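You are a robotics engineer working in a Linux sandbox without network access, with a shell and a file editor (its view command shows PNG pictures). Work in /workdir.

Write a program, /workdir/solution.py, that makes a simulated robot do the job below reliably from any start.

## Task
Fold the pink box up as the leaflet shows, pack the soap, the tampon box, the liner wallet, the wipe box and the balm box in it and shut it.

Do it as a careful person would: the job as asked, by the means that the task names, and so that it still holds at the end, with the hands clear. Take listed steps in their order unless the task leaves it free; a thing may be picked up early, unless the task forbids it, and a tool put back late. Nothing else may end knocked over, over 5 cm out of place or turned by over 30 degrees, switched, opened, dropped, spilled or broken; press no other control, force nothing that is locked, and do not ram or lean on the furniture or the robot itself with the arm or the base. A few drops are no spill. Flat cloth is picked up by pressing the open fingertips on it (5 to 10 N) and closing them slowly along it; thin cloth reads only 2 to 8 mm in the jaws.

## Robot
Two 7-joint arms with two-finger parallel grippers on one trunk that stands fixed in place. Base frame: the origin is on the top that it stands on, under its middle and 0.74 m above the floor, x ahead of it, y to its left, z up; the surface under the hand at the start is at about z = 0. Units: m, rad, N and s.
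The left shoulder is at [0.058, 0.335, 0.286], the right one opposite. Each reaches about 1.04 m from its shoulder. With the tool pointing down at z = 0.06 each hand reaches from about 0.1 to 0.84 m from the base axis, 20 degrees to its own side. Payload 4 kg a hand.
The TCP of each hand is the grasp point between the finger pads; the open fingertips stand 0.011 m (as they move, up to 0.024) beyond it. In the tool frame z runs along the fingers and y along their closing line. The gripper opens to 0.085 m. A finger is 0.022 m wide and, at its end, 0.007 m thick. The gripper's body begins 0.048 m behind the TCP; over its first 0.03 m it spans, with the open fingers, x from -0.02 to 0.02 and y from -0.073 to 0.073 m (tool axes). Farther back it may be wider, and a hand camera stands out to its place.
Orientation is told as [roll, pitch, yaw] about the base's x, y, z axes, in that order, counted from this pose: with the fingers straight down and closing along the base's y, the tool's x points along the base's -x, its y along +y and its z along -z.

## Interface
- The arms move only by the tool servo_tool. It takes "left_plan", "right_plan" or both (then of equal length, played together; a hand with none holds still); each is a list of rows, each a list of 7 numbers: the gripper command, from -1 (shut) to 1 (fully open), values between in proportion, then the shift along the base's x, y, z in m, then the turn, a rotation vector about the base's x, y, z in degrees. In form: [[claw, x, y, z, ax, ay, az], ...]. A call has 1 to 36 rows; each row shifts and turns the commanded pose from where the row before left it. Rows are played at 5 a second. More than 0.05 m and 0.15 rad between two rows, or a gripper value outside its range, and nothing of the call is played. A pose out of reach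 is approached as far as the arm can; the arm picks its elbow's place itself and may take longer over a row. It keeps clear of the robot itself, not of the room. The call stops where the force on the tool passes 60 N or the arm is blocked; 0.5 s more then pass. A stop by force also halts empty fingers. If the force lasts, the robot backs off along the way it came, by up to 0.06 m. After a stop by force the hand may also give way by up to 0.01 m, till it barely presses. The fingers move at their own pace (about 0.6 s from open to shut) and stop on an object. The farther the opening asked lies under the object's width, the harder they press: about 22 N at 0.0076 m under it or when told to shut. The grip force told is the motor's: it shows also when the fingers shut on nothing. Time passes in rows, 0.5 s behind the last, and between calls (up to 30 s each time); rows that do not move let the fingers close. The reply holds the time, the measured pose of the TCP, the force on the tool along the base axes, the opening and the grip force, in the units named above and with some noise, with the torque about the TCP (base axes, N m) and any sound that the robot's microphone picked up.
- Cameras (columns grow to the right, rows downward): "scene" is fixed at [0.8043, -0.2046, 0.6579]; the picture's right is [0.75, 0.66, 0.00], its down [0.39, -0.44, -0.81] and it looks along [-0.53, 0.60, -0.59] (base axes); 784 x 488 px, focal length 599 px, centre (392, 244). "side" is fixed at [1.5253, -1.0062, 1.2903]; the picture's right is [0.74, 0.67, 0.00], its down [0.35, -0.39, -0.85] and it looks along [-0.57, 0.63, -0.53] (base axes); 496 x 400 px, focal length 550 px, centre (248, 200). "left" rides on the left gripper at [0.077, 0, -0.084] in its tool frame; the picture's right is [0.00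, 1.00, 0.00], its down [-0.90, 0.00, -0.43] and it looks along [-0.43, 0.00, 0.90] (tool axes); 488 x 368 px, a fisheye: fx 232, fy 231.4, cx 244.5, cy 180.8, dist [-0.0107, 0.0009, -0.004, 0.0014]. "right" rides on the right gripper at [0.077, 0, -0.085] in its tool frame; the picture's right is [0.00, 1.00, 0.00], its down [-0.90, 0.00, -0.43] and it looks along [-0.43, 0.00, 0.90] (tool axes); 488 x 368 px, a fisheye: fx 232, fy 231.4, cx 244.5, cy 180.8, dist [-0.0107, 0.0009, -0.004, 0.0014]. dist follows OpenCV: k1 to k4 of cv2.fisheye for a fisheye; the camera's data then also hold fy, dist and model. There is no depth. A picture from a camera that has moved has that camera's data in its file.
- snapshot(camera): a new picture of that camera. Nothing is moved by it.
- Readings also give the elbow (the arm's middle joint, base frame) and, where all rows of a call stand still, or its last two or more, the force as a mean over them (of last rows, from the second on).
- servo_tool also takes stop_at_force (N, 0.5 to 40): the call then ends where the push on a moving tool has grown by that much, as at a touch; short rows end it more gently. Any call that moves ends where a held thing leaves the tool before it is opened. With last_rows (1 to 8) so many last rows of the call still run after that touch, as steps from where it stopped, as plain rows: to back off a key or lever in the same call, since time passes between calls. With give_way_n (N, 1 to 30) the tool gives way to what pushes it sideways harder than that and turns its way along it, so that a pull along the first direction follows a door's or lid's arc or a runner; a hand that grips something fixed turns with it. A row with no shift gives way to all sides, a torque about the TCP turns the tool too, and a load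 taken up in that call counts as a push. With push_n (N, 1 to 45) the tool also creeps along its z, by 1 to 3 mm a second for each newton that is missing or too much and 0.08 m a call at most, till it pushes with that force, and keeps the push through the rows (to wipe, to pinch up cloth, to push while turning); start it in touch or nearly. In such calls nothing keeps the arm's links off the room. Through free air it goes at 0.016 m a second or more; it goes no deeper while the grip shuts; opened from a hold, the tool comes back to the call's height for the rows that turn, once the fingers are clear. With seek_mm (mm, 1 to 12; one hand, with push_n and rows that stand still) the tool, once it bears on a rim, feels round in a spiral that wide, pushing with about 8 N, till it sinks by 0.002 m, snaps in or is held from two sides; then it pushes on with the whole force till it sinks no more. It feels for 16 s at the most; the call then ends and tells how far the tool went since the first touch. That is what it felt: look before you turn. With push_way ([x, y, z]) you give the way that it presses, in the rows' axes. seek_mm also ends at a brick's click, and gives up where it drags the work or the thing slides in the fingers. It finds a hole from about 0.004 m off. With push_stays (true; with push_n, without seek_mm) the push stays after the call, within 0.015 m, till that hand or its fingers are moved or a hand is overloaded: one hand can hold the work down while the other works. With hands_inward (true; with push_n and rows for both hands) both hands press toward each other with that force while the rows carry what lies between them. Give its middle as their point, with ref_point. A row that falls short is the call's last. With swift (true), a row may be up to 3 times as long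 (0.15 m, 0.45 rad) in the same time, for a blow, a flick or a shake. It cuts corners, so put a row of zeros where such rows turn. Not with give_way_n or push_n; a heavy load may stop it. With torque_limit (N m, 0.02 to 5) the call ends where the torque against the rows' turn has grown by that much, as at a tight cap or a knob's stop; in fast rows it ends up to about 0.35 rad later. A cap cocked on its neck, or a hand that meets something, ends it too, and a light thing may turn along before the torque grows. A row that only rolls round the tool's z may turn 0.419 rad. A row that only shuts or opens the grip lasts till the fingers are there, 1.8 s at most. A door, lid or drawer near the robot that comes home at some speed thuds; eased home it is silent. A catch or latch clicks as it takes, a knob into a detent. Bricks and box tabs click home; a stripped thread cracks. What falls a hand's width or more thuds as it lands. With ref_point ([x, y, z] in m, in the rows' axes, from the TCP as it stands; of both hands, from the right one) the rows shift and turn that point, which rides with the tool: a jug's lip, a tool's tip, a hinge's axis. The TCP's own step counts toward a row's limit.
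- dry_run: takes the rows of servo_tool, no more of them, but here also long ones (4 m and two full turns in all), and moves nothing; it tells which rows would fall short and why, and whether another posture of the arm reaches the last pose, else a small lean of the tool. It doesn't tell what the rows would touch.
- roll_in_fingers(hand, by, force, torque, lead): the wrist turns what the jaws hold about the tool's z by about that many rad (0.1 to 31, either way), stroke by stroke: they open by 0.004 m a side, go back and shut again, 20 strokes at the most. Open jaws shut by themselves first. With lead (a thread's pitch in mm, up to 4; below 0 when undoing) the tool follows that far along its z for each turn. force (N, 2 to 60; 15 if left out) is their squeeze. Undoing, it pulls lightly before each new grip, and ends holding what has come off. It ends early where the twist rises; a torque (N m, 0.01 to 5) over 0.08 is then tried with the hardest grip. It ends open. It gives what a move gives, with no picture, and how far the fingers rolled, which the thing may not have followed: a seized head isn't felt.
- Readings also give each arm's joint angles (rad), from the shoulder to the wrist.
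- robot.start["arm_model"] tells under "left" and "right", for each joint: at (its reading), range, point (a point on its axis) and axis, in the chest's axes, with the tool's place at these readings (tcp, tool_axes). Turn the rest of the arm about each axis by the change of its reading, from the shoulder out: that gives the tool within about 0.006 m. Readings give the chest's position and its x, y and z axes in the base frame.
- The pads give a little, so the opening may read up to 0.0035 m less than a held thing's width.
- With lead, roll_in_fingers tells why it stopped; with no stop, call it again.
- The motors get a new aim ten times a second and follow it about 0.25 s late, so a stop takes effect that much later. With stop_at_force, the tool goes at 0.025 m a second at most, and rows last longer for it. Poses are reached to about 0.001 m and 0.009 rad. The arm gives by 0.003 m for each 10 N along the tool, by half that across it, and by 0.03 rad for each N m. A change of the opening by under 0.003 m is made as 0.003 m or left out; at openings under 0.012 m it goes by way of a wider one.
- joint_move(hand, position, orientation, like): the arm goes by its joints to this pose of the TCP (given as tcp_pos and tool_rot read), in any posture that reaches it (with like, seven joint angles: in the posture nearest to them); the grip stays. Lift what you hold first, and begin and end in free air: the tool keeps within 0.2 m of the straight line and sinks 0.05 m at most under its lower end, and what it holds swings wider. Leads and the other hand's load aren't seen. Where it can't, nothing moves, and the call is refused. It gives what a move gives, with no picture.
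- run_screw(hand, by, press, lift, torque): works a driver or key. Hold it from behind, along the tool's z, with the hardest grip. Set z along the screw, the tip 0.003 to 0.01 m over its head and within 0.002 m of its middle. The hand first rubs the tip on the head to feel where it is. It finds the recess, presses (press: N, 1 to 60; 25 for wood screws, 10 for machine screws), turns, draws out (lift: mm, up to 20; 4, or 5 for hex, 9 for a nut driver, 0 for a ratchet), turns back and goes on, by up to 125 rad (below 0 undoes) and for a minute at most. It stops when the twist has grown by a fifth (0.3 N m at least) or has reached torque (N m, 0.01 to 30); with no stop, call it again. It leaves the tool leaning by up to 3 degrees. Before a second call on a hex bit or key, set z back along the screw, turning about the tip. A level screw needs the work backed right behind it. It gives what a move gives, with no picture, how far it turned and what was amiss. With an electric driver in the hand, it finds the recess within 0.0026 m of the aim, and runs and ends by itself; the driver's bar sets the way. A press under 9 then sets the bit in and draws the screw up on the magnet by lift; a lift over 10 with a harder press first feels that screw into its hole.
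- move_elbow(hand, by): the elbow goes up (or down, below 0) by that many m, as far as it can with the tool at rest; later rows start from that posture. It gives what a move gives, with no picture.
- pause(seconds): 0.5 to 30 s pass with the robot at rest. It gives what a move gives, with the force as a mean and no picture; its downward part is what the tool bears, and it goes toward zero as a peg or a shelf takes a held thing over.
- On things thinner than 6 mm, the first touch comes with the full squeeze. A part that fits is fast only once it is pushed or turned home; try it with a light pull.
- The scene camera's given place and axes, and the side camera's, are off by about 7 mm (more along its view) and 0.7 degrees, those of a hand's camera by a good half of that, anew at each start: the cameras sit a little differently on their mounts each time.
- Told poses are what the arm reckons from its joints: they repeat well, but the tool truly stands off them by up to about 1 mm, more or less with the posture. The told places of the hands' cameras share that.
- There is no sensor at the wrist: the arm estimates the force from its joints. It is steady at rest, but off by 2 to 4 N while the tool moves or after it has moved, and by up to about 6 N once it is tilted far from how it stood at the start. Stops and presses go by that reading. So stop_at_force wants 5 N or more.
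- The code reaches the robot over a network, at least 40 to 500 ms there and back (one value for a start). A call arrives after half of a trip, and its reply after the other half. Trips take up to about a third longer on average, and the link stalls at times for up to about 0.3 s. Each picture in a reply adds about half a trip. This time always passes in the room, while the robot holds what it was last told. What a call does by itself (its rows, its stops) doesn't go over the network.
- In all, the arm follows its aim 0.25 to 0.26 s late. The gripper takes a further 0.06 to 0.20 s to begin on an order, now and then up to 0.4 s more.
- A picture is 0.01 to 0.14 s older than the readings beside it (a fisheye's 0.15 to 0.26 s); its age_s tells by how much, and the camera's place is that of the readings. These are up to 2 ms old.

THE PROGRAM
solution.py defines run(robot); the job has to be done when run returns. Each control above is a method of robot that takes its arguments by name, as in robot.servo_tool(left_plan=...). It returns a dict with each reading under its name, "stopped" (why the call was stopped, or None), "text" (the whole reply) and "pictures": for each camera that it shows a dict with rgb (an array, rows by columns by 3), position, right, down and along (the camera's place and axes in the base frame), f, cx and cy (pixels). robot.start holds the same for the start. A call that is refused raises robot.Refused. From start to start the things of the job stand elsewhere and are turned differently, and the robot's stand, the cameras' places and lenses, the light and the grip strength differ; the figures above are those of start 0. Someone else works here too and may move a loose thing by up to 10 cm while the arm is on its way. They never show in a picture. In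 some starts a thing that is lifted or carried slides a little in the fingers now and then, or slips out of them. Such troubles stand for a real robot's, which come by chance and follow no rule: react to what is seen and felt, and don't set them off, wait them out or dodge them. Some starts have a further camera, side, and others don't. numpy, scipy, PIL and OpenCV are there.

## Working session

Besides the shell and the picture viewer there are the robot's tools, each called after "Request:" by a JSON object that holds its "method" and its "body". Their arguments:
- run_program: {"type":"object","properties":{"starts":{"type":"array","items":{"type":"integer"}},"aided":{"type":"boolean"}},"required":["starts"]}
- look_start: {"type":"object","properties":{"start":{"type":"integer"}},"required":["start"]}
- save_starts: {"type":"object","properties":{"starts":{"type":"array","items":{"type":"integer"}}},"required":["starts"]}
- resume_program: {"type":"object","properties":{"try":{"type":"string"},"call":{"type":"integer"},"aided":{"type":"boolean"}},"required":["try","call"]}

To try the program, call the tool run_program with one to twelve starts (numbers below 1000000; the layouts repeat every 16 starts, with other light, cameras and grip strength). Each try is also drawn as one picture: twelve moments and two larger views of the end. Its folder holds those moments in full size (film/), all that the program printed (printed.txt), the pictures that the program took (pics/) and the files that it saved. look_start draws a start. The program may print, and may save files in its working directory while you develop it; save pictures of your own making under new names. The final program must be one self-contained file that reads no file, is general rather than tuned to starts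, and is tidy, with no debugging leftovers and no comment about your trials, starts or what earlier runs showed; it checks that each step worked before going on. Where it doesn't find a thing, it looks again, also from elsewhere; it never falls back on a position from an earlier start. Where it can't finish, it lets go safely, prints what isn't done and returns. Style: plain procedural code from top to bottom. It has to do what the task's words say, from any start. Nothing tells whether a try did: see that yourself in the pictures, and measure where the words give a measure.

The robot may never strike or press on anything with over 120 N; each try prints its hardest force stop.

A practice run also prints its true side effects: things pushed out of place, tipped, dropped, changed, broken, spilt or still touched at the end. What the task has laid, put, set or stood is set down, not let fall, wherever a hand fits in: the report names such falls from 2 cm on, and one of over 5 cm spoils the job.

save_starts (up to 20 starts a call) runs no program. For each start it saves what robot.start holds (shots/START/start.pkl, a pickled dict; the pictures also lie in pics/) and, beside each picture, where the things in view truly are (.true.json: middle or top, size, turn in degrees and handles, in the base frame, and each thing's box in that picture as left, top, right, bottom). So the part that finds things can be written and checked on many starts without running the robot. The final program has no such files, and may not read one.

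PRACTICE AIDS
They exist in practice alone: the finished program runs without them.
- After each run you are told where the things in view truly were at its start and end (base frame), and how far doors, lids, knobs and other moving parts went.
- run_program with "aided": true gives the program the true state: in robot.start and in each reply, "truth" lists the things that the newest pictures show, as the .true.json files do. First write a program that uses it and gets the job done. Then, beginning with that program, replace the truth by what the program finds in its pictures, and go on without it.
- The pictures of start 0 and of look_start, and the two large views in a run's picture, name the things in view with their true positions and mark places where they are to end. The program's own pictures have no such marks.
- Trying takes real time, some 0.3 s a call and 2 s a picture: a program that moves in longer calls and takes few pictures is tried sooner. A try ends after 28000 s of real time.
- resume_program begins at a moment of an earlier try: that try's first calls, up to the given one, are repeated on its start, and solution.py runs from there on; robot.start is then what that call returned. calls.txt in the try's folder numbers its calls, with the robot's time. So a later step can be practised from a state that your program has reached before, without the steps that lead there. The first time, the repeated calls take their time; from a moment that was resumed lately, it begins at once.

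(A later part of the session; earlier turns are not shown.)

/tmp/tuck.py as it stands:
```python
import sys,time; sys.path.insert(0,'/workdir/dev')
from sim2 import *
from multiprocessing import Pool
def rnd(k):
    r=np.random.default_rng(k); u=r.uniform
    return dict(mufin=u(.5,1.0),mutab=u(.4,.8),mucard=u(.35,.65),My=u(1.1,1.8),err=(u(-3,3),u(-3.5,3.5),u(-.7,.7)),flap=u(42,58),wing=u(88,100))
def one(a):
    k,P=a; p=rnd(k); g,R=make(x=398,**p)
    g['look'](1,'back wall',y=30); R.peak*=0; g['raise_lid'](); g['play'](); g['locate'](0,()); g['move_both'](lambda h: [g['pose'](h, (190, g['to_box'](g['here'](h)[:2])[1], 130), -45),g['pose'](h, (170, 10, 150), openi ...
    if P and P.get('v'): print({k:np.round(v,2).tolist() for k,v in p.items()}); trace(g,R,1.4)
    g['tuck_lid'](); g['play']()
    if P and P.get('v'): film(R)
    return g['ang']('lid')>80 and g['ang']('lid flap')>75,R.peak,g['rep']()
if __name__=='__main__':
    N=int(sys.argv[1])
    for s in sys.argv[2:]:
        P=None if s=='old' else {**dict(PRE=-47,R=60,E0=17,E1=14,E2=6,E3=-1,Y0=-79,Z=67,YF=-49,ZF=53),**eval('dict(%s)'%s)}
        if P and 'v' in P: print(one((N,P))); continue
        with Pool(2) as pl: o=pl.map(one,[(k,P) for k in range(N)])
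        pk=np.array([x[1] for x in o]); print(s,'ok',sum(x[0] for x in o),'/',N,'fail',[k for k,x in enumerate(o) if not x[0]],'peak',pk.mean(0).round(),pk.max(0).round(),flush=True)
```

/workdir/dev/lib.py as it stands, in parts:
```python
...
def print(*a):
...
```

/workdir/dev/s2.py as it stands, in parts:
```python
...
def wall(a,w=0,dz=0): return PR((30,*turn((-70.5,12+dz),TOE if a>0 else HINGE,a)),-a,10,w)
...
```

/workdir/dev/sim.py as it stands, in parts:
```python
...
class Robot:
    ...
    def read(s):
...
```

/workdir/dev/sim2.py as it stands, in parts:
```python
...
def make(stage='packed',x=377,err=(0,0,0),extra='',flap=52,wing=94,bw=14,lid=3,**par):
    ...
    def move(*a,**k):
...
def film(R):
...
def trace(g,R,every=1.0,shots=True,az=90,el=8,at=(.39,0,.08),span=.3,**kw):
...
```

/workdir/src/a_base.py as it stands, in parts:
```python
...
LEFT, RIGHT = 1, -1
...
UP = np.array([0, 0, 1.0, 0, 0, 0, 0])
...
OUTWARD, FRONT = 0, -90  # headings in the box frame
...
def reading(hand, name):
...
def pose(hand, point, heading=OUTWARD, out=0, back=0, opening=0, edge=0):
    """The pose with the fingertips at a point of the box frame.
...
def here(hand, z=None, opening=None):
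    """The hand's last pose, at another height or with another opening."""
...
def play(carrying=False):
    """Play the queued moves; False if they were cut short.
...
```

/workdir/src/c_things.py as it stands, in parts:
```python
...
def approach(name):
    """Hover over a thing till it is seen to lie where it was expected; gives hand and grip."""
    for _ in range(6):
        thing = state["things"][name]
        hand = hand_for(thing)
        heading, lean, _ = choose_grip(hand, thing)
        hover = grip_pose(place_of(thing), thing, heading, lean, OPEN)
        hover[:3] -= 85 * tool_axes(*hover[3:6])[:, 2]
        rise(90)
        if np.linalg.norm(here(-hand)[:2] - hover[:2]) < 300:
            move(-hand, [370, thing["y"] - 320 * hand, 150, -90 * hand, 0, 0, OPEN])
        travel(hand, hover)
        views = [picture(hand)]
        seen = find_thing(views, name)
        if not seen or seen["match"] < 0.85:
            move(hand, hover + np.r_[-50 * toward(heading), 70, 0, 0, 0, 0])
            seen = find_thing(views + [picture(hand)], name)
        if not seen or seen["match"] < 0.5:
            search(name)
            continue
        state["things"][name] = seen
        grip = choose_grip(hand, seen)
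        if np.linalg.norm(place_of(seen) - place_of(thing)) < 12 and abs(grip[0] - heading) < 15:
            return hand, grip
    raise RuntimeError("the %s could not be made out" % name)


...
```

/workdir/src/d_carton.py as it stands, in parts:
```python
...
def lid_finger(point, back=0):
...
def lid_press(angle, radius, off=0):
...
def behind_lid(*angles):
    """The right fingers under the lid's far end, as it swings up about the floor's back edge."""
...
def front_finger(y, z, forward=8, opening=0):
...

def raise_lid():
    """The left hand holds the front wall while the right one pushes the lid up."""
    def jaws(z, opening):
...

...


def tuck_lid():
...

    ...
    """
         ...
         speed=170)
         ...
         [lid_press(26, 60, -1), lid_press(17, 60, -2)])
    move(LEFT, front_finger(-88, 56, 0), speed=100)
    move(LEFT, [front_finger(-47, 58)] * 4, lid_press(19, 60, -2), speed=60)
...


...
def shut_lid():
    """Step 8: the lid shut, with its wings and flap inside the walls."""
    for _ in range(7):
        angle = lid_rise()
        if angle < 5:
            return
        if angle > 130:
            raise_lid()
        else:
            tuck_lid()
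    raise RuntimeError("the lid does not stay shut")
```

View /tmp/film.png

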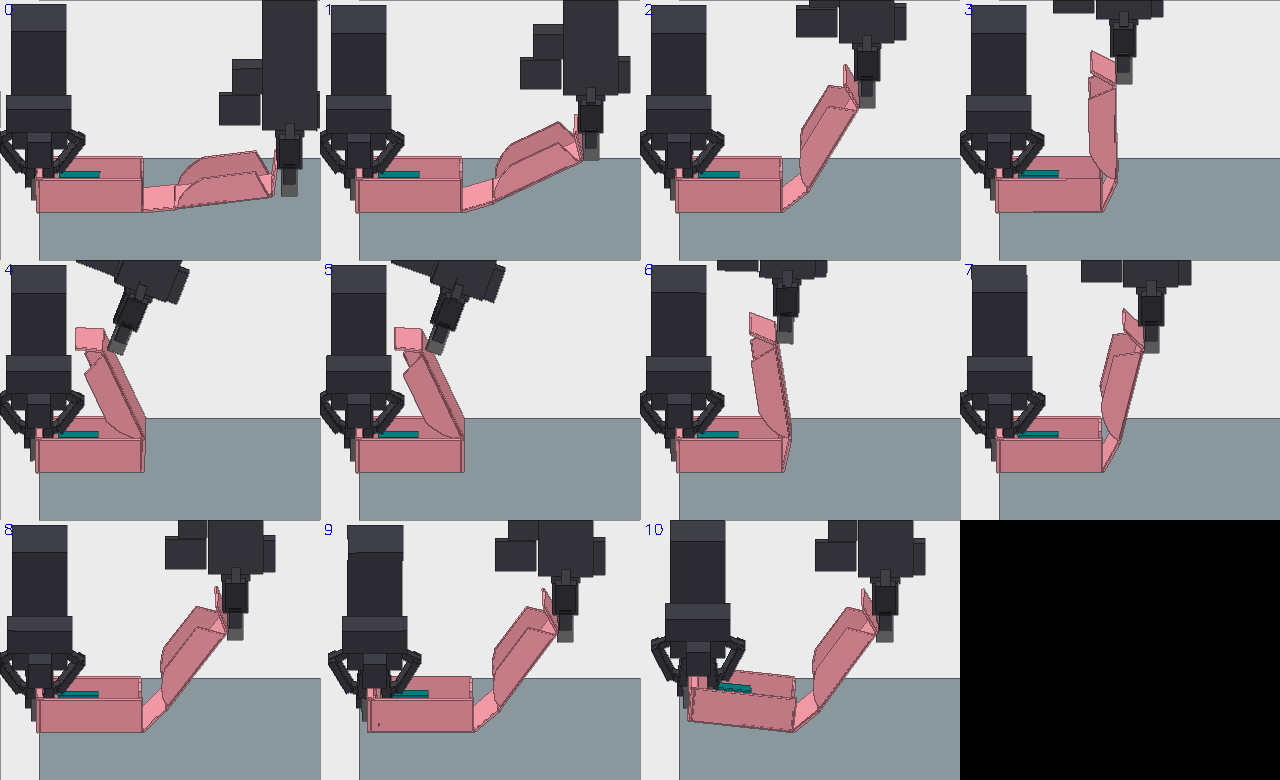

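```bash
cd /workdir; python3 - <<'E'
s=open('src/d_carton.py').read()
a=s.index("def raise_lid"); b=s.index("    move(LEFT, front_finger(-88, 56, 0), speed=100)")
s=s[:a]+'''def swing_lid(rise_angle):
    """The left hand presses on the front wall, and the right one pushes the lid up and over."""
    first = np.clip(160 - rise_angle, 0, 70)
    start = lid_finger((277, 20)) if first < 10 else behind_lid(first)[0]
    hold = pose(LEFT, (0, -72, 48), FRONT, back=-30, edge=1)
    before = front_finger(-110, 66, 30)
    move(LEFT, [pose(LEFT, (150, -110, 90), -40), before],
         [start + (30, -190, 30, 0, 0, 0, 0), start + (0, -130, 0, 0, 0, 0, 0), start])
    if rise_angle > 38:
        move(LEFT, hold + 8 * UP)
        move(LEFT, [hold - 11 * UP] * 2, speed=50)
        if not play() or reading(LEFT, "ft_force")[2] < 12:
            move(LEFT, [hold + 8 * UP, before])
            return False
    move(RIGHT, behind_lid(*np.arange(90, first + 5, -10)[::-1]), speed=170)
    move(RIGHT, [lid_press(angle, 124, -1) for angle in (80, 70, 60, 50, 38, 38)], speed=150)
    move(LEFT, [here(LEFT, z=max(here(LEFT)[2], hold[2] + 4)), before, front_finger(-108, 56, 0)])
    return play()


def tuck_lid():
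    """Bring the lid down, and guide its flap inside the front wall.

    The left hand bends the flap in once by its edge, then presses on its face
    and goes down with it till it is behind the wall.
    """
    move(RIGHT, [lid_press(28, 123, -1), lid_press(26, 60, -1)] + [lid_press(17, 60, -2)] * 2)
'''+s[b:]
s=s.replace('''    for _ in range(7):
        angle = lid_rise()
        if angle < 5:
            return
        if angle > 130:
            raise_lid()
        else:
            tuck_lid()''','''    for _ in range(6):
        angle = lid_rise()
        if angle < 5:
            return
        if swing_lid(angle):
            tuck_lid()''')
open('src/d_carton.py','w').write(s)
open('/tmp/tuck.py','w').write('''import sys,time; sys.path.insert(0,'/workdir/dev')
from sim2 import *
from multiprocessing import Pool
def rnd(k):
    r=np.random.default_rng(k); u=r.uniform
    return dict(mufin=u(.5,1.0),mutab=u(.4,.8),mucard=u(.35,.65),My=u(1.1,1.8),err=(u(-3,3),u(-3.5,3.5),u(-.7,.7)),flap=u(42,58),wing=u(88,100),edge=.46)
def one(a):
    k,v=a; p=rnd(k); g,R=make(x=376,**p); L=[]
    def lid_rise():
        g['move_both'](lambda h: [g['pose'](h, (190, g['to_box'](g['here'](h)[:2])[1], 130), -45),g['pose'](h, (170, 10, 150), opening=85)]); g['play'](); g['locate'](0,())
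        if not L: R.peak*=0
        L.append(round(180-g['ang']('lid')-g['ang']('back wall')))
        if len(L)>3 or L[-1]<5 or (v and len(L)>v): raise RuntimeError
        if v and len(L)==v: print({k:np.round(v,2).tolist() for k,v in p.items()}); trace(g,R,1.0,at=(.34,0,.09),span=.4)
        return L[-1]
    g['lid_rise']=lid_rise
    try: g['shut_lid']()
    except RuntimeError: pass
    if v: film(R)
    return L[1:],R.peak,g['rep']()
if __name__=='__main__':
    N=int(sys.argv[1])
    if len(sys.argv)>2: print(one((N,int(sys.argv[2])))); sys.exit()
    with Pool(2) as pl: o=pl.map(one,[(k,0) for k in range(N)])
    pk=np.array([x[1] for x in o]); print('first try',sum(x[0][0]<5 for x in o),'/',N,'fail',[(k,x[0]) for k,x in enumerate(o) if x[0][0]>=5],'peak',pk.mean(0).round(),pk.max(0).round(),flush=True)
''')
E
export OMP_NUM_THREADS=1; python3 /tmp/tuck.py 50
```

```text
   REACH right 0.236 [ 0.188 -0.182  0.101]
   REACH right 0.219 [ 0.165 -0.184  0.093]
   REACH right 0.202 [ 0.142 -0.186  0.083]
   REACH right 0.187 [ 0.12  -0.188  0.074]
   REACH right 0.19 [ 0.117 -0.182  0.071]
   REACH right 0.192 [ 0.114 -0.176  0.068]
   REACH right 0.195 [ 0.111 -0.17   0.065]
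   REACH right 0.198 [ 0.108 -0.164  0.062]
   REACH right 0.201 [ 0.105 -0.158  0.059]
   REACH right 0.205 [ 0.102 -0.152  0.056]
   REACH right 0.208 [ 0.099 -0.146  0.053]
   REACH right 0.212 [ 0.096 -0.14   0.05 ]
   REACH right 0.216 [ 0.093 -0.134  0.047]
   REACH right 0.22 [ 0.09  -0.128  0.044]
   REACH right 0.246 [ 0.09  -0.146  0.13 ]
   REACH right 0.238 [ 0.09  -0.167  0.142]
   REACH right 0.233 [ 0.09  -0.188  0.154]
   REACH right 0.246 [ 0.13  -0.185  0.157]
   REACH left 0.729 [ 0.522 -0.015  0.081]
   REACH left 0.729 [ 0.522 -0.015  0.081]
   REACH left 0.729 [ 0.522 -0.015  0.081]
   REACH left 0.729 [ 0.522 -0.015  0.081]
   REACH left 0.729 [ 0.522 -0.015  0.081]
   REACH left 0.721 [ 0.508 -0.026  0.085]
   REACH left 0.737 [ 0.5   -0.039  0.081]
   REACH left 0.737 [ 0.5   -0.039  0.081]
   REACH left 0.737 [ 0.5   -0.039  0.081]
   REACH left 0.737 [ 0.5   -0.039  0.081]
   REACH left 0.737 [ 0.5   -0.039  0.081]
   REACH left 0.721 [ 0.512 -0.022  0.09 ]
   REACH right 0.251 [ 0.208 -0.185  0.11 ]
   REACH right 0.232 [ 0.185 -0.187  0.101]
   REACH right 0.214 [ 0.162 -0.189  0.093]
   REACH right 0.197 [ 0.14  -0.191  0.083]
   REACH right 0.182 [ 0.117 -0.193  0.074]
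   REACH right 0.185 [ 0.114 -0.187  0.071]
   REACH right 0.187 [ 0.111 -0.181  0.068]
   REACH right 0.19 [ 0.108 -0.175  0.065]
   REACH right 0.193 [ 0.105 -0.169  0.062]
   REACH right 0.196 [ 0.102 -0.163  0.059]
   REACH right 0.2 [ 0.099 -0.157  0.056]
   REACH right 0.203 [ 0.096 -0.151  0.053]
   REACH right 0.207 [ 0.093 -0.145  0.05 ]
   REACH right 0.211 [ 0.09  -0.139  0.047]
   REACH right 0.215 [ 0.087 -0.133  0.044]
   REACH right 0.251 [ 0.161 -0.192  0.154]
   REACH right 0.254 [ 0.208 -0.18   0.11 ]
   REACH right 0.236 [ 0.186 -0.181  0.101]
   REACH right 0.219 [ 0.163 -0.183  0.093]
   REACH right 0.203 [ 0.141 -0.185  0.083]
   REACH right 0.188 [ 0.119 -0.186  0.074]
   REACH right 0.191 [ 0.116 -0.18   0.071]
   REACH right 0.193 [ 0.113 -0.174  0.068]
   REACH right 0.196 [ 0.11  -0.168  0.065]
   REACH right 0.199 [ 0.107 -0.162  0.062]
   REACH right 0.202 [ 0.104 -0.156  0.059]
   REACH right 0.206 [ 0.101 -0.15   0.056]
   REACH right 0.21 [ 0.098 -0.144  0.053]
   REACH right 0.213 [ 0.095 -0.138  0.05 ]
   REACH right 0.218 [ 0.092 -0.132  0.047]
   REACH right 0.222 [ 0.089 -0.126  0.044]
   REACH right 0.247 [ 0.087 -0.144  0.13 ]
   REACH right 0.239 [ 0.087 -0.165  0.142]
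   REACH right 0.234 [ 0.087 -0.186  0.154]
   REACH right 0.246 [ 0.127 -0.184  0.157]
   REACH left 0.736 [ 0.516 -0.029  0.081]
   REACH left 0.736 [ 0.516 -0.029  0.081]
   REACH left 0.736 [ 0.516 -0.029  0.081]
   REACH left 0.736 [ 0.516 -0.029  0.081]
   REACH left 0.736 [ 0.516 -0.029  0.081]
   REACH left 0.724 [ 0.501 -0.039  0.085]
   REACH left 0.739 [ 0.492 -0.051  0.081]
   REACH left 0.739 [ 0.492 -0.051  0.081]
   REACH left 0.739 [ 0.492 -0.051  0.081]
   REACH left 0.739 [ 0.492 -0.051  0.081]
   REACH left 0.739 [ 0.492 -0.051  0.081]
   REACH left 0.724 [ 0.506 -0.035  0.09 ]
   REACH right 0.251 [ 0.206 -0.183  0.11 ]
   REACH right 0.232 [ 0.183 -0.185  0.101]
   REACH right 0.215 [ 0.161 -0.187  0.093]
   REACH right 0.199 [ 0.138 -0.189  0.083]
   REACH right 0.184 [ 0.116 -0.19   0.074]
   REACH right 0.186 [ 0.113 -0.184  0.071]
   REACH right 0.189 [ 0.11  -0.178  0.068]
   REACH right 0.192 [ 0.107 -0.172  0.065]
   REACH right 0.195 [ 0.104 -0.166  0.062]
   REACH right 0.198 [ 0.101 -0.16   0.059]
   REACH right 0.202 [ 0.098 -0.154  0.056]
   REACH right 0.205 [ 0.095 -0.148  0.053]
   REACH right 0.209 [ 0.092 -0.142  0.05 ]
   REACH right 0.213 [ 0.089 -0.136  0.047]
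   REACH right 0.217 [ 0.086 -0.13   0.044]
   REACH right 0.253 [ 0.085 -0.127  0.117]
   REACH right 0.244 [ 0.085 -0.148  0.13 ]
   REACH right 0.236 [ 0.085 -0.169  0.142]
   REACH right 0.231 [ 0.085 -0.19   0.154]
   REACH right 0.243 [ 0.125 -0.187  0.157]
   REACH left 0.731 [ 0.515 -0.023  0.081]
   REACH left 0.731 [ 0.515 -0.023  0.081]
   REACH left 0.731 [ 0.515 -0.023  0.081]
   REACH left 0.731 [ 0.515 -0.023  0.081]
   REACH left 0.731 [ 0.515 -0.023  0.081]
   REACH left 0.734 [ 0.49  -0.046  0.081]
   REACH left 0.734 [ 0.49  -0.046  0.081]
   REACH left 0.734 [ 0.49  -0.046  0.081]
   REACH left 0.734 [ 0.49  -0.046  0.081]
   REACH left 0.734 [ 0.49  -0.046  0.081]
   REACH right 0.252 [ 0.209 -0.185  0.11 ]
   REACH right 0.233 [ 0.187 -0.187  0.101]
   REACH right 0.215 [ 0.164 -0.189  0.093]
   REACH right 0.198 [ 0.141 -0.191  0.083]
   REACH right 0.183 [ 0.119 -0.193  0.074]
   REACH right 0.185 [ 0.116 -0.187  0.071]
   REACH right 0.188 [ 0.113 -0.181  0.068]
   REACH right 0.19 [ 0.11  -0.175  0.065]
   REACH right 0.193 [ 0.107 -0.169  0.062]
   REACH right 0.196 [ 0.104 -0.163  0.059]
   REACH right 0.2 [ 0.101 -0.157  0.056]
   REACH right 0.203 [ 0.098 -0.151  0.053]
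   REACH right 0.207 [ 0.095 -0.145  0.05 ]
   REACH right 0.211 [ 0.092 -0.139  0.047]
   REACH right 0.215 [ 0.089 -0.133  0.044]
   REACH right 0.251 [ 0.09  -0.13   0.117]
   REACH right 0.242 [ 0.09  -0.151  0.13 ]
   REACH right 0.235 [ 0.09  -0.172  0.142]
   REACH right 0.23 [ 0.09  -0.193  0.154]
   REACH right 0.243 [ 0.13  -0.19   0.157]
   REACH left 0.735 [ 0.52  -0.023  0.081]
   REACH left 0.735 [ 0.52  -0.023  0.081]
   REACH left 0.735 [ 0.52  -0.023  0.081]
   REACH left 0.735 [ 0.52  -0.023  0.081]
   REACH left 0.735 [ 0.52  -0.023  0.081]
   REACH left 0.725 [ 0.506 -0.035  0.085]
   REACH left 0.74 [ 0.498 -0.047  0.081]
   REACH left 0.74 [ 0.498 -0.047  0.081]
   REACH left 0.74 [ 0.498 -0.047  0.081]
   REACH left 0.74 [ 0.498 -0.047  0.081]
   REACH left 0.74 [ 0.498 -0.047  0.081]
   REACH left 0.725 [ 0.511 -0.031  0.09 ]
   REACH right 0.25 [ 0.205 -0.183  0.11 ]
   REACH right 0.232 [ 0.183 -0.185  0.101]
   REACH right 0.215 [ 0.16  -0.187  0.093]
   REACH right 0.199 [ 0.138 -0.188  0.083]
   REACH right 0.184 [ 0.115 -0.19   0.074]
   REACH right 0.186 [ 0.112 -0.184  0.071]
   REACH right 0.189 [ 0.109 -0.178  0.068]
   REACH right 0.192 [ 0.106 -0.172  0.065]
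   REACH right 0.195 [ 0.103 -0.166  0.062]
   REACH right 0.198 [ 0.1   -0.16   0.059]
   REACH right 0.202 [ 0.097 -0.154  0.056]
   REACH right 0.205 [ 0.094 -0.148  0.053]
   REACH right 0.209 [ 0.091 -0.142  0.05 ]
   REACH right 0.213 [ 0.088 -0.136  0.047]
   REACH right 0.218 [ 0.085 -0.13   0.044]
   REACH right 0.253 [ 0.085 -0.127  0.117]
   REACH right 0.244 [ 0.085 -0.148  0.13 ]
   REACH right 0.236 [ 0.085 -0.169  0.142]
   REACH right 0.231 [ 0.085 -0.19   0.154]
   REACH right 0.243 [ 0.125 -0.187  0.157]
   REACH left 0.732 [ 0.515 -0.024  0.081]
   REACH left 0.732 [ 0.515 -0.024  0.081]
   REACH left 0.732 [ 0.515 -0.024  0.081]
   REACH left 0.732 [ 0.515 -0.024  0.081]
   REACH left 0.732 [ 0.515 -0.024  0.081]
   REACH left 0.721 [ 0.499 -0.036  0.085]
   REACH left 0.736 [ 0.49  -0.049  0.081]
   REACH left 0.736 [ 0.49  -0.049  0.081]
   REACH left 0.736 [ 0.49  -0.049  0.081]
   REACH left 0.736 [ 0.49  -0.049  0.081]
   REACH left 0.736 [ 0.49  -0.049  0.081]
   REACH left 0.721 [ 0.503 -0.032  0.09 ]
   REACH right 0.254 [ 0.211 -0.183  0.11 ]
   REACH right 0.235 [ 0.189 -0.185  0.101]
   REACH right 0.218 [ 0.166 -0.186  0.093]
   REACH right 0.201 [ 0.144 -0.188  0.083]
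   REACH right 0.186 [ 0.121 -0.19   0.074]
   REACH right 0.188 [ 0.118 -0.184  0.071]
   REACH right 0.19 [ 0.115 -0.178  0.068]
   REACH right 0.193 [ 0.112 -0.172  0.065]
   REACH right 0.196 [ 0.109 -0.166  0.062]
   REACH right 0.199 [ 0.106 -0.16   0.059]
   REACH right 0.203 [ 0.103 -0.154  0.056]
   REACH right 0.206 [ 0.1   -0.148  0.053]
   REACH right 0.21 [ 0.097 -0.142  0.05 ]
   REACH right 0.214 [ 0.094 -0.136  0.047]
   REACH right 0.218 [ 0.091 -0.13   0.044]
   REACH right 0.254 [ 0.091 -0.127  0.117]
   REACH right 0.244 [ 0.092 -0.148  0.13 ]   REACH right 0.254 [ 0.206 -0.178  0.11 ]
   REACH right 0.236 [ 0.184 -0.179  0.101]
   REACH right 0.219 [ 0.162 -0.181  0.093]
   REACH right 0.204 [ 0.139 -0.182  0.083]
   REACH right 0.19 [ 0.117 -0.184  0.074]
   REACH right 0.192 [ 0.114 -0.178  0.071]
   REACH right 0.195 [ 0.111 -0.172  0.068]
   REACH right 0.198 [ 0.108 -0.166  0.065]
   REACH right 0.201 [ 0.105 -0.16   0.062]
   REACH right 0.204 [ 0.102 -0.154  0.059]
   REACH right 0.208 [ 0.099 -0.148  0.056]
   REACH right 0.211 [ 0.096 -0.142  0.053]
   REACH right 0.215 [ 0.093 -0.136  0.05 ]
   REACH right 0.219 [ 0.09  -0.13   0.047]
   REACH right 0.224 [ 0.087 -0.124  0.044]
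   REACH right 0.253 [ 0.157 -0.185  0.154]
   REACH right 0.253 [ 0.21  -0.183  0.11 ]
   REACH right 0.235 [ 0.188 -0.185  0.101]
   REACH right 0.217 [ 0.165 -0.187  0.093]
   REACH right 0.2 [ 0.143 -0.189  0.083]
   REACH right 0.186 [ 0.12  -0.19   0.074]
   REACH right 0.188 [ 0.117 -0.184  0.071]
   REACH right 0.19 [ 0.114 -0.178  0.068]
   REACH right 0.193 [ 0.111 -0.172  0.065]
   REACH right 0.196 [ 0.108 -0.166  0.062]
   REACH right 0.199 [ 0.105 -0.16   0.059]
   REACH right 0.203 [ 0.102 -0.154  0.056]
   REACH right 0.206 [ 0.099 -0.148  0.053]
   REACH right 0.21 [ 0.096 -0.142  0.05 ]
   REACH right 0.214 [ 0.093 -0.136  0.047]
   REACH right 0.218 [ 0.09  -0.13   0.044]
   REACH right 0.254 [ 0.09  -0.127  0.117]
   REACH right 0.244 [ 0.09  -0.148  0.13 ]
   REACH right 0.237 [ 0.09  -0.169  0.142]
   REACH right 0.232 [ 0.09  -0.19   0.154]
   REACH right 0.244 [ 0.13  -0.188  0.157]
   REACH left 0.738 [ 0.521 -0.027  0.081]
   REACH left 0.738 [ 0.521 -0.027  0.081]
   REACH left 0.738 [ 0.521 -0.027  0.081]
   REACH left 0.738 [ 0.521 -0.027  0.081]
   REACH left 0.738 [ 0.521 -0.027  0.081]
   REACH left 0.728 [ 0.506 -0.039  0.085]
   REACH left 0.743 [ 0.498 -0.052  0.081]
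   REACH left 0.743 [ 0.498 -0.052  0.081]
   REACH left 0.743 [ 0.498 -0.052  0.081]
   REACH left 0.743 [ 0.498 -0.052  0.081]
   REACH left 0.743 [ 0.498 -0.052  0.081]
   REACH left 0.728 [ 0.511 -0.035  0.09 ]
   REACH right 0.254 [ 0.21  -0.181  0.11 ]
   REACH right 0.235 [ 0.187 -0.184  0.101]
   REACH right 0.217 [ 0.165 -0.186  0.093]
   REACH right 0.201 [ 0.142 -0.188  0.083]
   REACH right 0.186 [ 0.119 -0.19   0.074]
   REACH right 0.188 [ 0.116 -0.184  0.071]
   REACH right 0.191 [ 0.113 -0.178  0.068]
   REACH right 0.193 [ 0.11  -0.172  0.065]
   REACH right 0.196 [ 0.107 -0.166  0.062]
   REACH right 0.2 [ 0.104 -0.16   0.059]
   REACH right 0.203 [ 0.101 -0.154  0.056]
   REACH right 0.207 [ 0.098 -0.148  0.053]
   REACH right 0.21 [ 0.095 -0.142  0.05 ]
   REACH right 0.214 [ 0.092 -0.136  0.047]
   REACH right 0.219 [ 0.089 -0.13   0.044]
   REACH right 0.253 [ 0.164 -0.189  0.154]
   REACH right 0.251 [ 0.209 -0.186  0.11 ]
   REACH right 0.232 [ 0.186 -0.188  0.101]
   REACH right 0.214 [ 0.163 -0.19   0.093]
   REACH right 0.197 [ 0.141 -0.192  0.083]
   REACH right 0.182 [ 0.118 -0.194  0.074]
   REACH right 0.184 [ 0.115 -0.188  0.071]
   REACH right 0.187 [ 0.112 -0.182  0.068]
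   REACH right 0.189 [ 0.109 -0.176  0.065]
   REACH right 0.192 [ 0.106 -0.17   0.062]
   REACH right 0.196 [ 0.103 -0.164  0.059]
   REACH right 0.199 [ 0.1   -0.158  0.056]
   REACH right 0.203 [ 0.097 -0.152  0.053]
   REACH right 0.206 [ 0.094 -0.146  0.05 ]
   REACH right 0.21 [ 0.091 -0.14   0.047]
   REACH right 0.214 [ 0.088 -0.134  0.044]
   REACH right 0.25 [ 0.162 -0.194  0.154]
   REACH right 0.254 [ 0.205 -0.178  0.11 ]
   REACH right 0.236 [ 0.183 -0.179  0.101]
   REACH right 0.219 [ 0.161 -0.181  0.093]
   REACH right 0.203 [ 0.138 -0.182  0.083]
   REACH right 0.189 [ 0.116 -0.184  0.074]
   REACH right 0.192 [ 0.113 -0.178  0.071]
   REACH right 0.194 [ 0.11  -0.172  0.068]
   REACH right 0.197 [ 0.107 -0.166  0.065]
   REACH right 0.2 [ 0.104 -0.16   0.062]
   REACH right 0.204 [ 0.101 -0.154  0.059]
   REACH right 0.207 [ 0.098 -0.148  0.056]
   REACH right 0.211 [ 0.095 -0.142  0.053]
   REACH right 0.215 [ 0.092 -0.136  0.05 ]
   REACH right 0.219 [ 0.089 -0.13   0.047]
   REACH right 0.223 [ 0.086 -0.124  0.044]
   REACH right 0.248 [ 0.084 -0.142  0.13 ]
   REACH right 0.24 [ 0.084 -0.163  0.142]
   REACH right 0.235 [ 0.084 -0.184  0.154]
   REACH right 0.246 [ 0.124 -0.182  0.157]
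   REACH left 0.732 [ 0.515 -0.023  0.081]
   REACH left 0.732 [ 0.515 -0.023  0.081]
   REACH left 0.732 [ 0.515 -0.023  0.081]
   REACH left 0.732 [ 0.515 -0.023  0.081]
   REACH left 0.732 [ 0.515 -0.023  0.081]
   REACH left 0.721 [ 0.501 -0.034  0.085]
   REACH left 0.735 [ 0.492 -0.046  0.081]
   REACH left 0.735 [ 0.492 -0.046  0.081]
   REACH left 0.735 [ 0.492 -0.046  0.081]
   REACH left 0.735 [ 0.492 -0.046  0.081]
   REACH left 0.735 [ 0.492 -0.046  0.081]
   REACH left 0.721 [ 0.505 -0.03   0.09 ]
   REACH right 0.25 [ 0.208 -0.185  0.11 ]
   REACH right 0.232 [ 0.185 -0.187  0.101]
   REACH right 0.214 [ 0.162 -0.189  0.093]
   REACH right 0.197 [ 0.14  -0.191  0.083]
   REACH right 0.182 [ 0.117 -0.193  0.074]
   REACH right 0.185 [ 0.114 -0.187  0.071]
   REACH right 0.187 [ 0.111 -0.181  0.068]
   REACH right 0.19 [ 0.108 -0.175  0.065]
   REACH right 0.193 [ 0.105 -0.169  0.062]
   REACH right 0.196 [ 0.102 -0.163  0.059]
   REACH right 0.199 [ 0.099 -0.157  0.056]
   REACH right 0.203 [ 0.096 -0.151  0.053]
   REACH right 0.207 [ 0.093 -0.145  0.05 ]
   REACH right 0.211 [ 0.09  -0.139  0.047]
   REACH right 0.215 [ 0.087 -0.133  0.044]
   REACH right 0.251 [ 0.088 -0.13   0.117]
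   REACH right 0.242 [ 0.088 -0.151  0.13 ]
   REACH right 0.235 [ 0.088 -0.172  0.142]
   REACH right 0.23 [ 0.088 -0.193  0.154]
   REACH right 0.242 [ 0.128 -0.19   0.157]
   REACH left 0.733 [ 0.517 -0.024  0.081]
   REACH left 0.733 [ 0.517 -0.024  0.081]
   REACH left 0.733 [ 0.517 -0.024  0.081]
   REACH left 0.733 [ 0.517 -0.024  0.081]
   REACH left 0.733 [ 0.517 -0.024  0.081]
   REACH left 0.724 [ 0.504 -0.035  0.085]
   REACH left 0.74 [ 0.496 -0.048  0.081]
   REACH left 0.74 [ 0.496 -0.048  0.081]
   REACH left 0.74 [ 0.496 -0.048  0.081]
   REACH left 0.74 [ 0.496 -0.048  0.081]
   REACH left 0.74 [ 0.496 -0.048  0.081]
   REACH left 0.724 [ 0.509 -0.031  0.09 ]
   REACH right 0.253 [ 0.206 -0.18   0.11 ]
   REACH right 0.234 [ 0.183 -0.182  0.101]
   REACH right 0.217 [ 0.161 -0.184  0.093]
   REACH right 0.201 [ 0.138 -0.186  0.083]
   REACH right 0.186 [ 0.115 -0.188  0.074]
   REACH right 0.188 [ 0.112 -0.182  0.071]
   REACH right 0.191 [ 0.109 -0.176  0.068]
   REACH right 0.194 [ 0.106 -0.17   0.065]
   REACH right 0.197 [ 0.103 -0.164  0.062]
   REACH right 0.2 [ 0.1   -0.158  0.059]
   REACH right 0.204 [ 0.097 -0.152  0.056]
   REACH right 0.208 [ 0.094 -0.146  0.053]
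   REACH right 0.212 [ 0.091 -0.14   0.05 ]
   REACH right 0.216 [ 0.088 -0.134  0.047]
< truncated lines 345-801 >
... right 0.182 [ 0.117 -0.194  0.074]
   REACH right 0.184 [ 0.114 -0.188  0.071]
   REACH right 0.186 [ 0.111 -0.182  0.068]
   REACH right 0.189 [ 0.108 -0.176  0.065]
   REACH right 0.192 [ 0.105 -0.17   0.062]
   REACH right 0.195 [ 0.102 -0.164  0.059]
   REACH right 0.199 [ 0.099 -0.158  0.056]
   REACH right 0.202 [ 0.096 -0.152  0.053]
   REACH right 0.206 [ 0.093 -0.146  0.05 ]
   REACH right 0.21 [ 0.09  -0.14   0.047]
   REACH right 0.214 [ 0.087 -0.134  0.044]
   REACH right 0.251 [ 0.088 -0.13   0.117]
   REACH right 0.241 [ 0.089 -0.151  0.13 ]
   REACH right 0.234 [ 0.089 -0.173  0.142]
   REACH right 0.229 [ 0.089 -0.194  0.154]
   REACH right 0.242 [ 0.129 -0.19   0.157]
   REACH left 0.732 [ 0.518 -0.022  0.081]
   REACH left 0.732 [ 0.518 -0.022  0.081]
   REACH left 0.732 [ 0.518 -0.022  0.081]
   REACH left 0.732 [ 0.518 -0.022  0.081]
   REACH left 0.732 [ 0.518 -0.022  0.081]
   REACH left 0.722 [ 0.504 -0.031  0.085]
   REACH left 0.737 [ 0.496 -0.044  0.081]
   REACH left 0.737 [ 0.496 -0.044  0.081]
   REACH left 0.737 [ 0.496 -0.044  0.081]
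   REACH left 0.737 [ 0.496 -0.044  0.081]
   REACH left 0.737 [ 0.496 -0.044  0.081]
   REACH left 0.722 [ 0.509 -0.027  0.09 ]
   REACH right 0.251 [ 0.211 -0.187  0.11 ]
   REACH right 0.232 [ 0.189 -0.19   0.101]
   REACH right 0.214 [ 0.166 -0.192  0.093]
   REACH right 0.197 [ 0.143 -0.194  0.083]
   REACH right 0.182 [ 0.121 -0.196  0.074]
   REACH right 0.184 [ 0.118 -0.19   0.071]
   REACH right 0.186 [ 0.115 -0.184  0.068]
   REACH right 0.189 [ 0.112 -0.178  0.065]
   REACH right 0.192 [ 0.109 -0.172  0.062]
   REACH right 0.195 [ 0.106 -0.166  0.059]
   REACH right 0.198 [ 0.103 -0.16   0.056]
   REACH right 0.201 [ 0.1   -0.154  0.053]
   REACH right 0.205 [ 0.097 -0.148  0.05 ]
   REACH right 0.209 [ 0.094 -0.142  0.047]
   REACH right 0.213 [ 0.091 -0.136  0.044]
   REACH right 0.254 [ 0.091 -0.092  0.044]
   REACH right 0.25 [ 0.092 -0.132  0.117]
   REACH right 0.24 [ 0.092 -0.153  0.13 ]
   REACH right 0.233 [ 0.092 -0.174  0.142]
   REACH right 0.229 [ 0.092 -0.196  0.154]
   REACH right 0.242 [ 0.132 -0.192  0.157]
   REACH left 0.737 [ 0.523 -0.024  0.081]
   REACH left 0.737 [ 0.523 -0.024  0.081]
   REACH left 0.737 [ 0.523 -0.024  0.081]
   REACH left 0.737 [ 0.523 -0.024  0.081]
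   REACH left 0.737 [ 0.523 -0.024  0.081]
   REACH left 0.726 [ 0.507 -0.034  0.085]
   REACH left 0.741 [ 0.499 -0.047  0.081]
   REACH left 0.741 [ 0.499 -0.047  0.081]
   REACH left 0.741 [ 0.499 -0.047  0.081]
   REACH left 0.741 [ 0.499 -0.047  0.081]
   REACH left 0.741 [ 0.499 -0.047  0.081]
   REACH left 0.726 [ 0.511 -0.03   0.09 ]
   REACH right 0.255 [ 0.208 -0.179  0.11 ]
   REACH right 0.236 [ 0.186 -0.181  0.101]
   REACH right 0.219 [ 0.163 -0.182  0.093]
   REACH right 0.203 [ 0.141 -0.184  0.083]
   REACH right 0.189 [ 0.118 -0.186  0.074]
   REACH right 0.191 [ 0.115 -0.18   0.071]
   REACH right 0.194 [ 0.112 -0.174  0.068]
   REACH right 0.197 [ 0.109 -0.168  0.065]
   REACH right 0.2 [ 0.106 -0.162  0.062]
   REACH right 0.203 [ 0.103 -0.156  0.059]
   REACH right 0.206 [ 0.1   -0.15   0.056]
   REACH right 0.21 [ 0.097 -0.144  0.053]
   REACH right 0.214 [ 0.094 -0.138  0.05 ]
   REACH right 0.218 [ 0.091 -0.132  0.047]
   REACH right 0.222 [ 0.088 -0.126  0.044]
   REACH right 0.247 [ 0.087 -0.143  0.13 ]
   REACH right 0.24 [ 0.087 -0.164  0.142]
   REACH right 0.234 [ 0.087 -0.185  0.154]
   REACH right 0.246 [ 0.127 -0.183  0.157]
   REACH left 0.736 [ 0.518 -0.025  0.081]
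   REACH left 0.736 [ 0.518 -0.025  0.081]
   REACH left 0.736 [ 0.518 -0.025  0.081]
   REACH left 0.736 [ 0.518 -0.025  0.081]
   REACH left 0.736 [ 0.518 -0.025  0.081]
   REACH left 0.723 [ 0.501 -0.037  0.085]
   REACH left 0.738 [ 0.492 -0.049  0.081]
   REACH left 0.738 [ 0.492 -0.049  0.081]
   REACH left 0.738 [ 0.492 -0.049  0.081]
   REACH left 0.738 [ 0.492 -0.049  0.081]
   REACH left 0.738 [ 0.492 -0.049  0.081]
   REACH left 0.723 [ 0.506 -0.033  0.09 ]
   REACH right 0.255 [ 0.209 -0.18   0.11 ]
   REACH right 0.236 [ 0.187 -0.181  0.101]
   REACH right 0.219 [ 0.164 -0.183  0.093]
   REACH right 0.203 [ 0.142 -0.185  0.083]
   REACH right 0.188 [ 0.119 -0.187  0.074]
   REACH right 0.19 [ 0.116 -0.181  0.071]
   REACH right 0.193 [ 0.113 -0.175  0.068]
   REACH right 0.196 [ 0.11  -0.169  0.065]
   REACH right 0.199 [ 0.107 -0.163  0.062]
   REACH right 0.202 [ 0.104 -0.157  0.059]
   REACH right 0.205 [ 0.101 -0.151  0.056]
   REACH right 0.209 [ 0.098 -0.145  0.053]
   REACH right 0.213 [ 0.095 -0.139  0.05 ]
   REACH right 0.217 [ 0.092 -0.133  0.047]
   REACH right 0.221 [ 0.089 -0.127  0.044]
   REACH right 0.247 [ 0.089 -0.145  0.13 ]
   REACH right 0.239 [ 0.089 -0.166  0.142]
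   REACH right 0.234 [ 0.089 -0.187  0.154]
   REACH right 0.246 [ 0.129 -0.184  0.157]
   REACH left 0.735 [ 0.519 -0.022  0.081]
   REACH left 0.735 [ 0.519 -0.022  0.081]
   REACH left 0.735 [ 0.519 -0.022  0.081]
   REACH left 0.735 [ 0.519 -0.022  0.081]
   REACH left 0.735 [ 0.519 -0.022  0.081]
   REACH left 0.722 [ 0.502 -0.033  0.085]
   REACH left 0.736 [ 0.494 -0.046  0.081]
   REACH left 0.736 [ 0.494 -0.046  0.081]
   REACH left 0.736 [ 0.494 -0.046  0.081]
   REACH left 0.736 [ 0.494 -0.046  0.081]
   REACH left 0.736 [ 0.494 -0.046  0.081]
   REACH left 0.722 [ 0.507 -0.029  0.09 ]
   REACH right 0.253 [ 0.21  -0.184  0.11 ]
   REACH right 0.234 [ 0.188 -0.186  0.101]
   REACH right 0.216 [ 0.165 -0.187  0.093]
   REACH right 0.2 [ 0.143 -0.189  0.083]
   REACH right 0.185 [ 0.12  -0.191  0.074]
   REACH right 0.187 [ 0.117 -0.185  0.071]
   REACH right 0.19 [ 0.114 -0.179  0.068]
   REACH right 0.192 [ 0.111 -0.173  0.065]
   REACH right 0.195 [ 0.108 -0.167  0.062]
   REACH right 0.198 [ 0.105 -0.161  0.059]
   REACH right 0.202 [ 0.102 -0.155  0.056]
   REACH right 0.205 [ 0.099 -0.149  0.053]
   REACH right 0.209 [ 0.096 -0.143  0.05 ]
   REACH right 0.213 [ 0.093 -0.137  0.047]
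   REACH right 0.217 [ 0.09  -0.131  0.044]
   REACH right 0.253 [ 0.09  -0.128  0.117]left 0.739 [ 0.491 -0.053  0.081]
   REACH left 0.739 [ 0.491 -0.053  0.081]
   REACH left 0.739 [ 0.491 -0.053  0.081]
   REACH left 0.725 [ 0.504 -0.037  0.09 ]
   REACH right 0.252 [ 0.209 -0.184  0.11 ]
   REACH right 0.233 [ 0.186 -0.185  0.101]
   REACH right 0.216 [ 0.164 -0.187  0.093]
   REACH right 0.2 [ 0.141 -0.189  0.083]
   REACH right 0.185 [ 0.119 -0.19   0.074]
   REACH right 0.188 [ 0.116 -0.184  0.071]
   REACH right 0.19 [ 0.113 -0.178  0.068]
   REACH right 0.193 [ 0.11  -0.172  0.065]
   REACH right 0.196 [ 0.107 -0.166  0.062]
   REACH right 0.199 [ 0.104 -0.16   0.059]
   REACH right 0.203 [ 0.101 -0.154  0.056]
   REACH right 0.206 [ 0.098 -0.148  0.053]
   REACH right 0.21 [ 0.095 -0.142  0.05 ]
   REACH right 0.214 [ 0.092 -0.136  0.047]
   REACH right 0.218 [ 0.089 -0.13   0.044]
   REACH right 0.254 [ 0.088 -0.127  0.117]
   REACH right 0.244 [ 0.087 -0.148  0.13 ]
   REACH right 0.237 [ 0.087 -0.169  0.142]
   REACH right 0.231 [ 0.087 -0.19   0.154]
   REACH right 0.244 [ 0.127 -0.188  0.157]
   REACH left 0.721 [ 0.523 -0.014  0.085]
   REACH left 0.739 [ 0.52  -0.029  0.081]
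   REACH left 0.739 [ 0.52  -0.029  0.081]
   REACH left 0.739 [ 0.52  -0.029  0.081]
   REACH left 0.739 [ 0.52  -0.029  0.081]
   REACH left 0.739 [ 0.52  -0.029  0.081]
   REACH left 0.735 [ 0.485 -0.053  0.081]
   REACH left 0.735 [ 0.485 -0.053  0.081]
   REACH left 0.735 [ 0.485 -0.053  0.081]
   REACH left 0.735 [ 0.485 -0.053  0.081]
   REACH left 0.735 [ 0.485 -0.053  0.081]
   REACH right 0.254 [ 0.21  -0.182  0.11 ]
   REACH right 0.235 [ 0.187 -0.184  0.101]
   REACH right 0.217 [ 0.165 -0.186  0.093]
   REACH right 0.201 [ 0.142 -0.188  0.083]
   REACH right 0.185 [ 0.119 -0.19   0.074]
   REACH right 0.188 [ 0.116 -0.184  0.071]
   REACH right 0.19 [ 0.113 -0.178  0.068]
   REACH right 0.193 [ 0.11  -0.172  0.065]
   REACH right 0.196 [ 0.107 -0.166  0.062]
   REACH right 0.199 [ 0.104 -0.16   0.059]
   REACH right 0.203 [ 0.101 -0.154  0.056]
   REACH right 0.206 [ 0.098 -0.148  0.053]
   REACH right 0.21 [ 0.095 -0.142  0.05 ]
   REACH right 0.214 [ 0.092 -0.136  0.047]
   REACH right 0.218 [ 0.089 -0.13   0.044]
   REACH right 0.254 [ 0.164 -0.189  0.154]
   REACH right 0.252 [ 0.209 -0.185  0.11 ]
   REACH right 0.233 [ 0.186 -0.187  0.101]
   REACH right 0.215 [ 0.164 -0.189  0.093]
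   REACH right 0.198 [ 0.141 -0.191  0.083]
   REACH right 0.183 [ 0.119 -0.193  0.074]
   REACH right 0.185 [ 0.116 -0.187  0.071]
   REACH right 0.188 [ 0.113 -0.181  0.068]
   REACH right 0.19 [ 0.11  -0.175  0.065]
   REACH right 0.193 [ 0.107 -0.169  0.062]
   REACH right 0.197 [ 0.104 -0.163  0.059]
   REACH right 0.2 [ 0.101 -0.157  0.056]
   REACH right 0.204 [ 0.098 -0.151  0.053]
   REACH right 0.207 [ 0.095 -0.145  0.05 ]
   REACH right 0.211 [ 0.092 -0.139  0.047]
   REACH right 0.216 [ 0.089 -0.133  0.044]
   REACH right 0.251 [ 0.089 -0.129  0.117]
   REACH right 0.242 [ 0.089 -0.151  0.13 ]
   REACH right 0.235 [ 0.09  -0.172  0.142]
   REACH right 0.23 [ 0.09  -0.193  0.154]
   REACH right 0.243 [ 0.129 -0.19   0.157]
   REACH left 0.731 [ 0.519 -0.02   0.081]
   REACH left 0.731 [ 0.519 -0.02   0.081]
   REACH left 0.731 [ 0.519 -0.02   0.081]
   REACH left 0.731 [ 0.519 -0.02   0.081]
   REACH left 0.731 [ 0.519 -0.02   0.081]
   REACH left 0.723 [ 0.507 -0.031  0.085]
   REACH left 0.739 [ 0.499 -0.044  0.081]
   REACH left 0.739 [ 0.499 -0.044  0.081]
   REACH left 0.739 [ 0.499 -0.044  0.081]
   REACH left 0.739 [ 0.499 -0.044  0.081]
   REACH left 0.739 [ 0.499 -0.044  0.081]
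   REACH left 0.723 [ 0.511 -0.026  0.09 ]
   REACH right 0.253 [ 0.209 -0.182  0.11 ]
   REACH right 0.234 [ 0.186 -0.184  0.101]
   REACH right 0.216 [ 0.163 -0.187  0.093]
   REACH right 0.2 [ 0.141 -0.189  0.083]
   REACH right 0.185 [ 0.118 -0.191  0.074]
   REACH right 0.187 [ 0.115 -0.185  0.071]
   REACH right 0.189 [ 0.112 -0.179  0.068]
   REACH right 0.192 [ 0.109 -0.173  0.065]
   REACH right 0.195 [ 0.106 -0.167  0.062]
   REACH right 0.198 [ 0.103 -0.161  0.059]
   REACH right 0.202 [ 0.1   -0.155  0.056]
   REACH right 0.205 [ 0.097 -0.149  0.053]
   REACH right 0.209 [ 0.094 -0.143  0.05 ]
   REACH right 0.213 [ 0.091 -0.137  0.047]
   REACH right 0.217 [ 0.088 -0.131  0.044]
   REACH right 0.252 [ 0.163 -0.19   0.154]
   REACH right 0.252 [ 0.206 -0.181  0.11 ]
   REACH right 0.234 [ 0.184 -0.183  0.101]
   REACH right 0.216 [ 0.161 -0.185  0.093]
   REACH right 0.2 [ 0.138 -0.187  0.083]
   REACH right 0.185 [ 0.116 -0.189  0.074]
   REACH right 0.188 [ 0.113 -0.183  0.071]
   REACH right 0.19 [ 0.11  -0.177  0.068]
   REACH right 0.193 [ 0.107 -0.171  0.065]
   REACH right 0.196 [ 0.104 -0.165  0.062]
   REACH right 0.2 [ 0.101 -0.159  0.059]
   REACH right 0.203 [ 0.098 -0.153  0.056]
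   REACH right 0.207 [ 0.095 -0.147  0.053]
   REACH right 0.211 [ 0.092 -0.141  0.05 ]
   REACH right 0.215 [ 0.089 -0.135  0.047]
   REACH right 0.219 [ 0.086 -0.129  0.044]
   REACH right 0.252 [ 0.16  -0.188  0.154]
   REACH right 0.251 [ 0.209 -0.186  0.11 ]
   REACH right 0.232 [ 0.186 -0.188  0.101]
   REACH right 0.214 [ 0.164 -0.19   0.093]
   REACH right 0.197 [ 0.141 -0.192  0.083]
   REACH right 0.182 [ 0.119 -0.194  0.074]
   REACH right 0.185 [ 0.116 -0.188  0.071]
   REACH right 0.187 [ 0.113 -0.182  0.068]
   REACH right 0.19 [ 0.11  -0.176  0.065]
   REACH right 0.193 [ 0.107 -0.17   0.062]
   REACH right 0.196 [ 0.104 -0.164  0.059]
   REACH right 0.199 [ 0.101 -0.158  0.056]
   REACH right 0.203 [ 0.098 -0.152  0.053]
   REACH right 0.207 [ 0.095 -0.146  0.05 ]
   REACH right 0.211 [ 0.092 -0.14   0.047]
   REACH right 0.215 [ 0.089 -0.134  0.044]
   REACH right 0.251 [ 0.089 -0.13   0.117]
   REACH right 0.241 [ 0.089 -0.151  0.13 ]
   REACH right 0.234 [ 0.09  -0.173  0.142]
   REACH right 0.23 [ 0.09  -0.194  0.154]
   REACH right 0.242 [ 0.129 -0.191  0.157]
   REACH left 0.735 [ 0.521 -0.023  0.081]
   REACH left 0.735 [ 0.521 -0.023  0.081]
   REACH left 0.735 [ 0.521 -0.023  0.081]
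   REACH left 0.735 [ 0.521 -0.023  0.081]
   REACH left 0.735 [ 0.521 -0.023  0.081]
   REACH left 0.722 [ 0.503 -0.034  0.085]
   REACH left 0.738 [ 0.495 -0.047  0.081]
   REACH left 0.738 [ 0.495 -0.047  0.081]
   REACH left 0.738 [ 0.495 -0.047  0.081]
   REACH left 0.738 [ 0.495 -0.047  0.081]
   REACH left 0.738 [ 0.495 -0.047  0.081]
   REACH left 0.722 [ 0.507 -0.03   0.09 ]
   REACH right 0.253 [ 0.206 -0.179  0.11 ]
   REACH right 0.235 [ 0.183 -0.18   0.101]
   REACH right 0.218 [ 0.161 -0.182  0.093]
   REACH right 0.202 [ 0.138 -0.184  0.083]
   REACH right 0.188 [ 0.116 -0.185  0.074]
   REACH right 0.191 [ 0.113 -0.179  0.071]
   REACH right 0.193 [ 0.11  -0.173  0.068]
   REACH right 0.196 [ 0.107 -0.167  0.065]
   REACH right 0.199 [ 0.104 -0.161  0.062]
   REACH right 0.203 [ 0.101 -0.155  0.059]
   REACH right 0.206 [ 0.098 -0.149  0.056]
   REACH right 0.21 [ 0.095 -0.143  0.053]
   REACH right 0.214 [ 0.092 -0.137  0.05 ]
   REACH right 0.218 [ 0.089 -0.131  0.047]
   REACH right 0.222 [ 0.086 -0.125  0.044]
   REACH right 0.253 [ 0.157 -0.186  0.154]
   REACH right 0.253 [ 0.209 -0.182  0.11 ]
   REACH right 0.234 [ 0.186 -0.184  0.101]
   REACH right 0.216 [ 0.163 -0.186  0.093]
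   REACH right 0.2 [ 0.141 -0.188  0.083]
   REACH right 0.185 [ 0.118 -0.19   0.074]
   REACH right 0.187 [ 0.115 -0.184  0.071]
   REACH right 0.19 [ 0.112 -0.178  0.068]
   REACH right 0.193 [ 0.109 -0.172  0.065]
   REACH right 0.196 [ 0.106 -0.166  0.062]
   REACH right 0.199 [ 0.103 -0.16   0.059]
   REACH right 0.202 [ 0.1   -0.154  0.056]
   REACH right 0.206 [ 0.097 -0.148  0.053]
   REACH right 0.21 [ 0.094 -0.142  0.05 ]
   REACH right 0.214 [ 0.091 -0.136  0.047]
   REACH right 0.218 [ 0.088 -0.13   0.044]
   REACH right 0.253 [ 0.162 -0.19   0.154]
   REACH right 0.252 [ 0.211 -0.186  0.11 ]
   REACH right 0.233 [ 0.188 -0.188  0.101]
   REACH right 0.215 [ 0.166 -0.19   0.093]
   REACH right 0.198 [ 0.143 -0.192  0.083]
   REACH right 0.183 [ 0.121 -0.194  0.074]
   REACH right 0.185 [ 0.118 -0.188  0.071]
   REACH right 0.188 [ 0.115 -0.182  0.068]
   REACH right 0.19 [ 0.112 -0.176  0.065]
   REACH right 0.193 [ 0.109 -0.17   0.062]first try 22 / 50 fail [(0, [168, 168, 171]), (2, [169, 168, 169]), (3, [167, 167, 168]), (4, [168, 168, 169]), (5, [167, 167, 168]), (6, [168, 167, 167]), (8, [167, 166, 166]), (11, [168, 168, 170]), (12, [168, 167, 170]), (13, [167, 167, 169]), (15, [168, 168, 170]), (18, [168, 168, 169]), (21, [169, 168, 169]), (23, [168, 168, 169]), (24, [167, 167, 168]), (26, [167, 167, 167]), (27, [168, 169, 169]), (30, [168, 167, 167]), (31, [167, 168, 168]), (33, [167, 167, 169]), (37, [167, 166, 168]), (38, [167, 167, 168]), (39, [168, 167, 168]), (40, [168, 168, 169]), (41, [166, 167, 168]), (43, [166, 166, 167]), (47, [167, 169, 170]), (48, [166, 166, 168])] peak [ 21.  24.  75. 389.] [ 26.  31. 116. 402.]
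```

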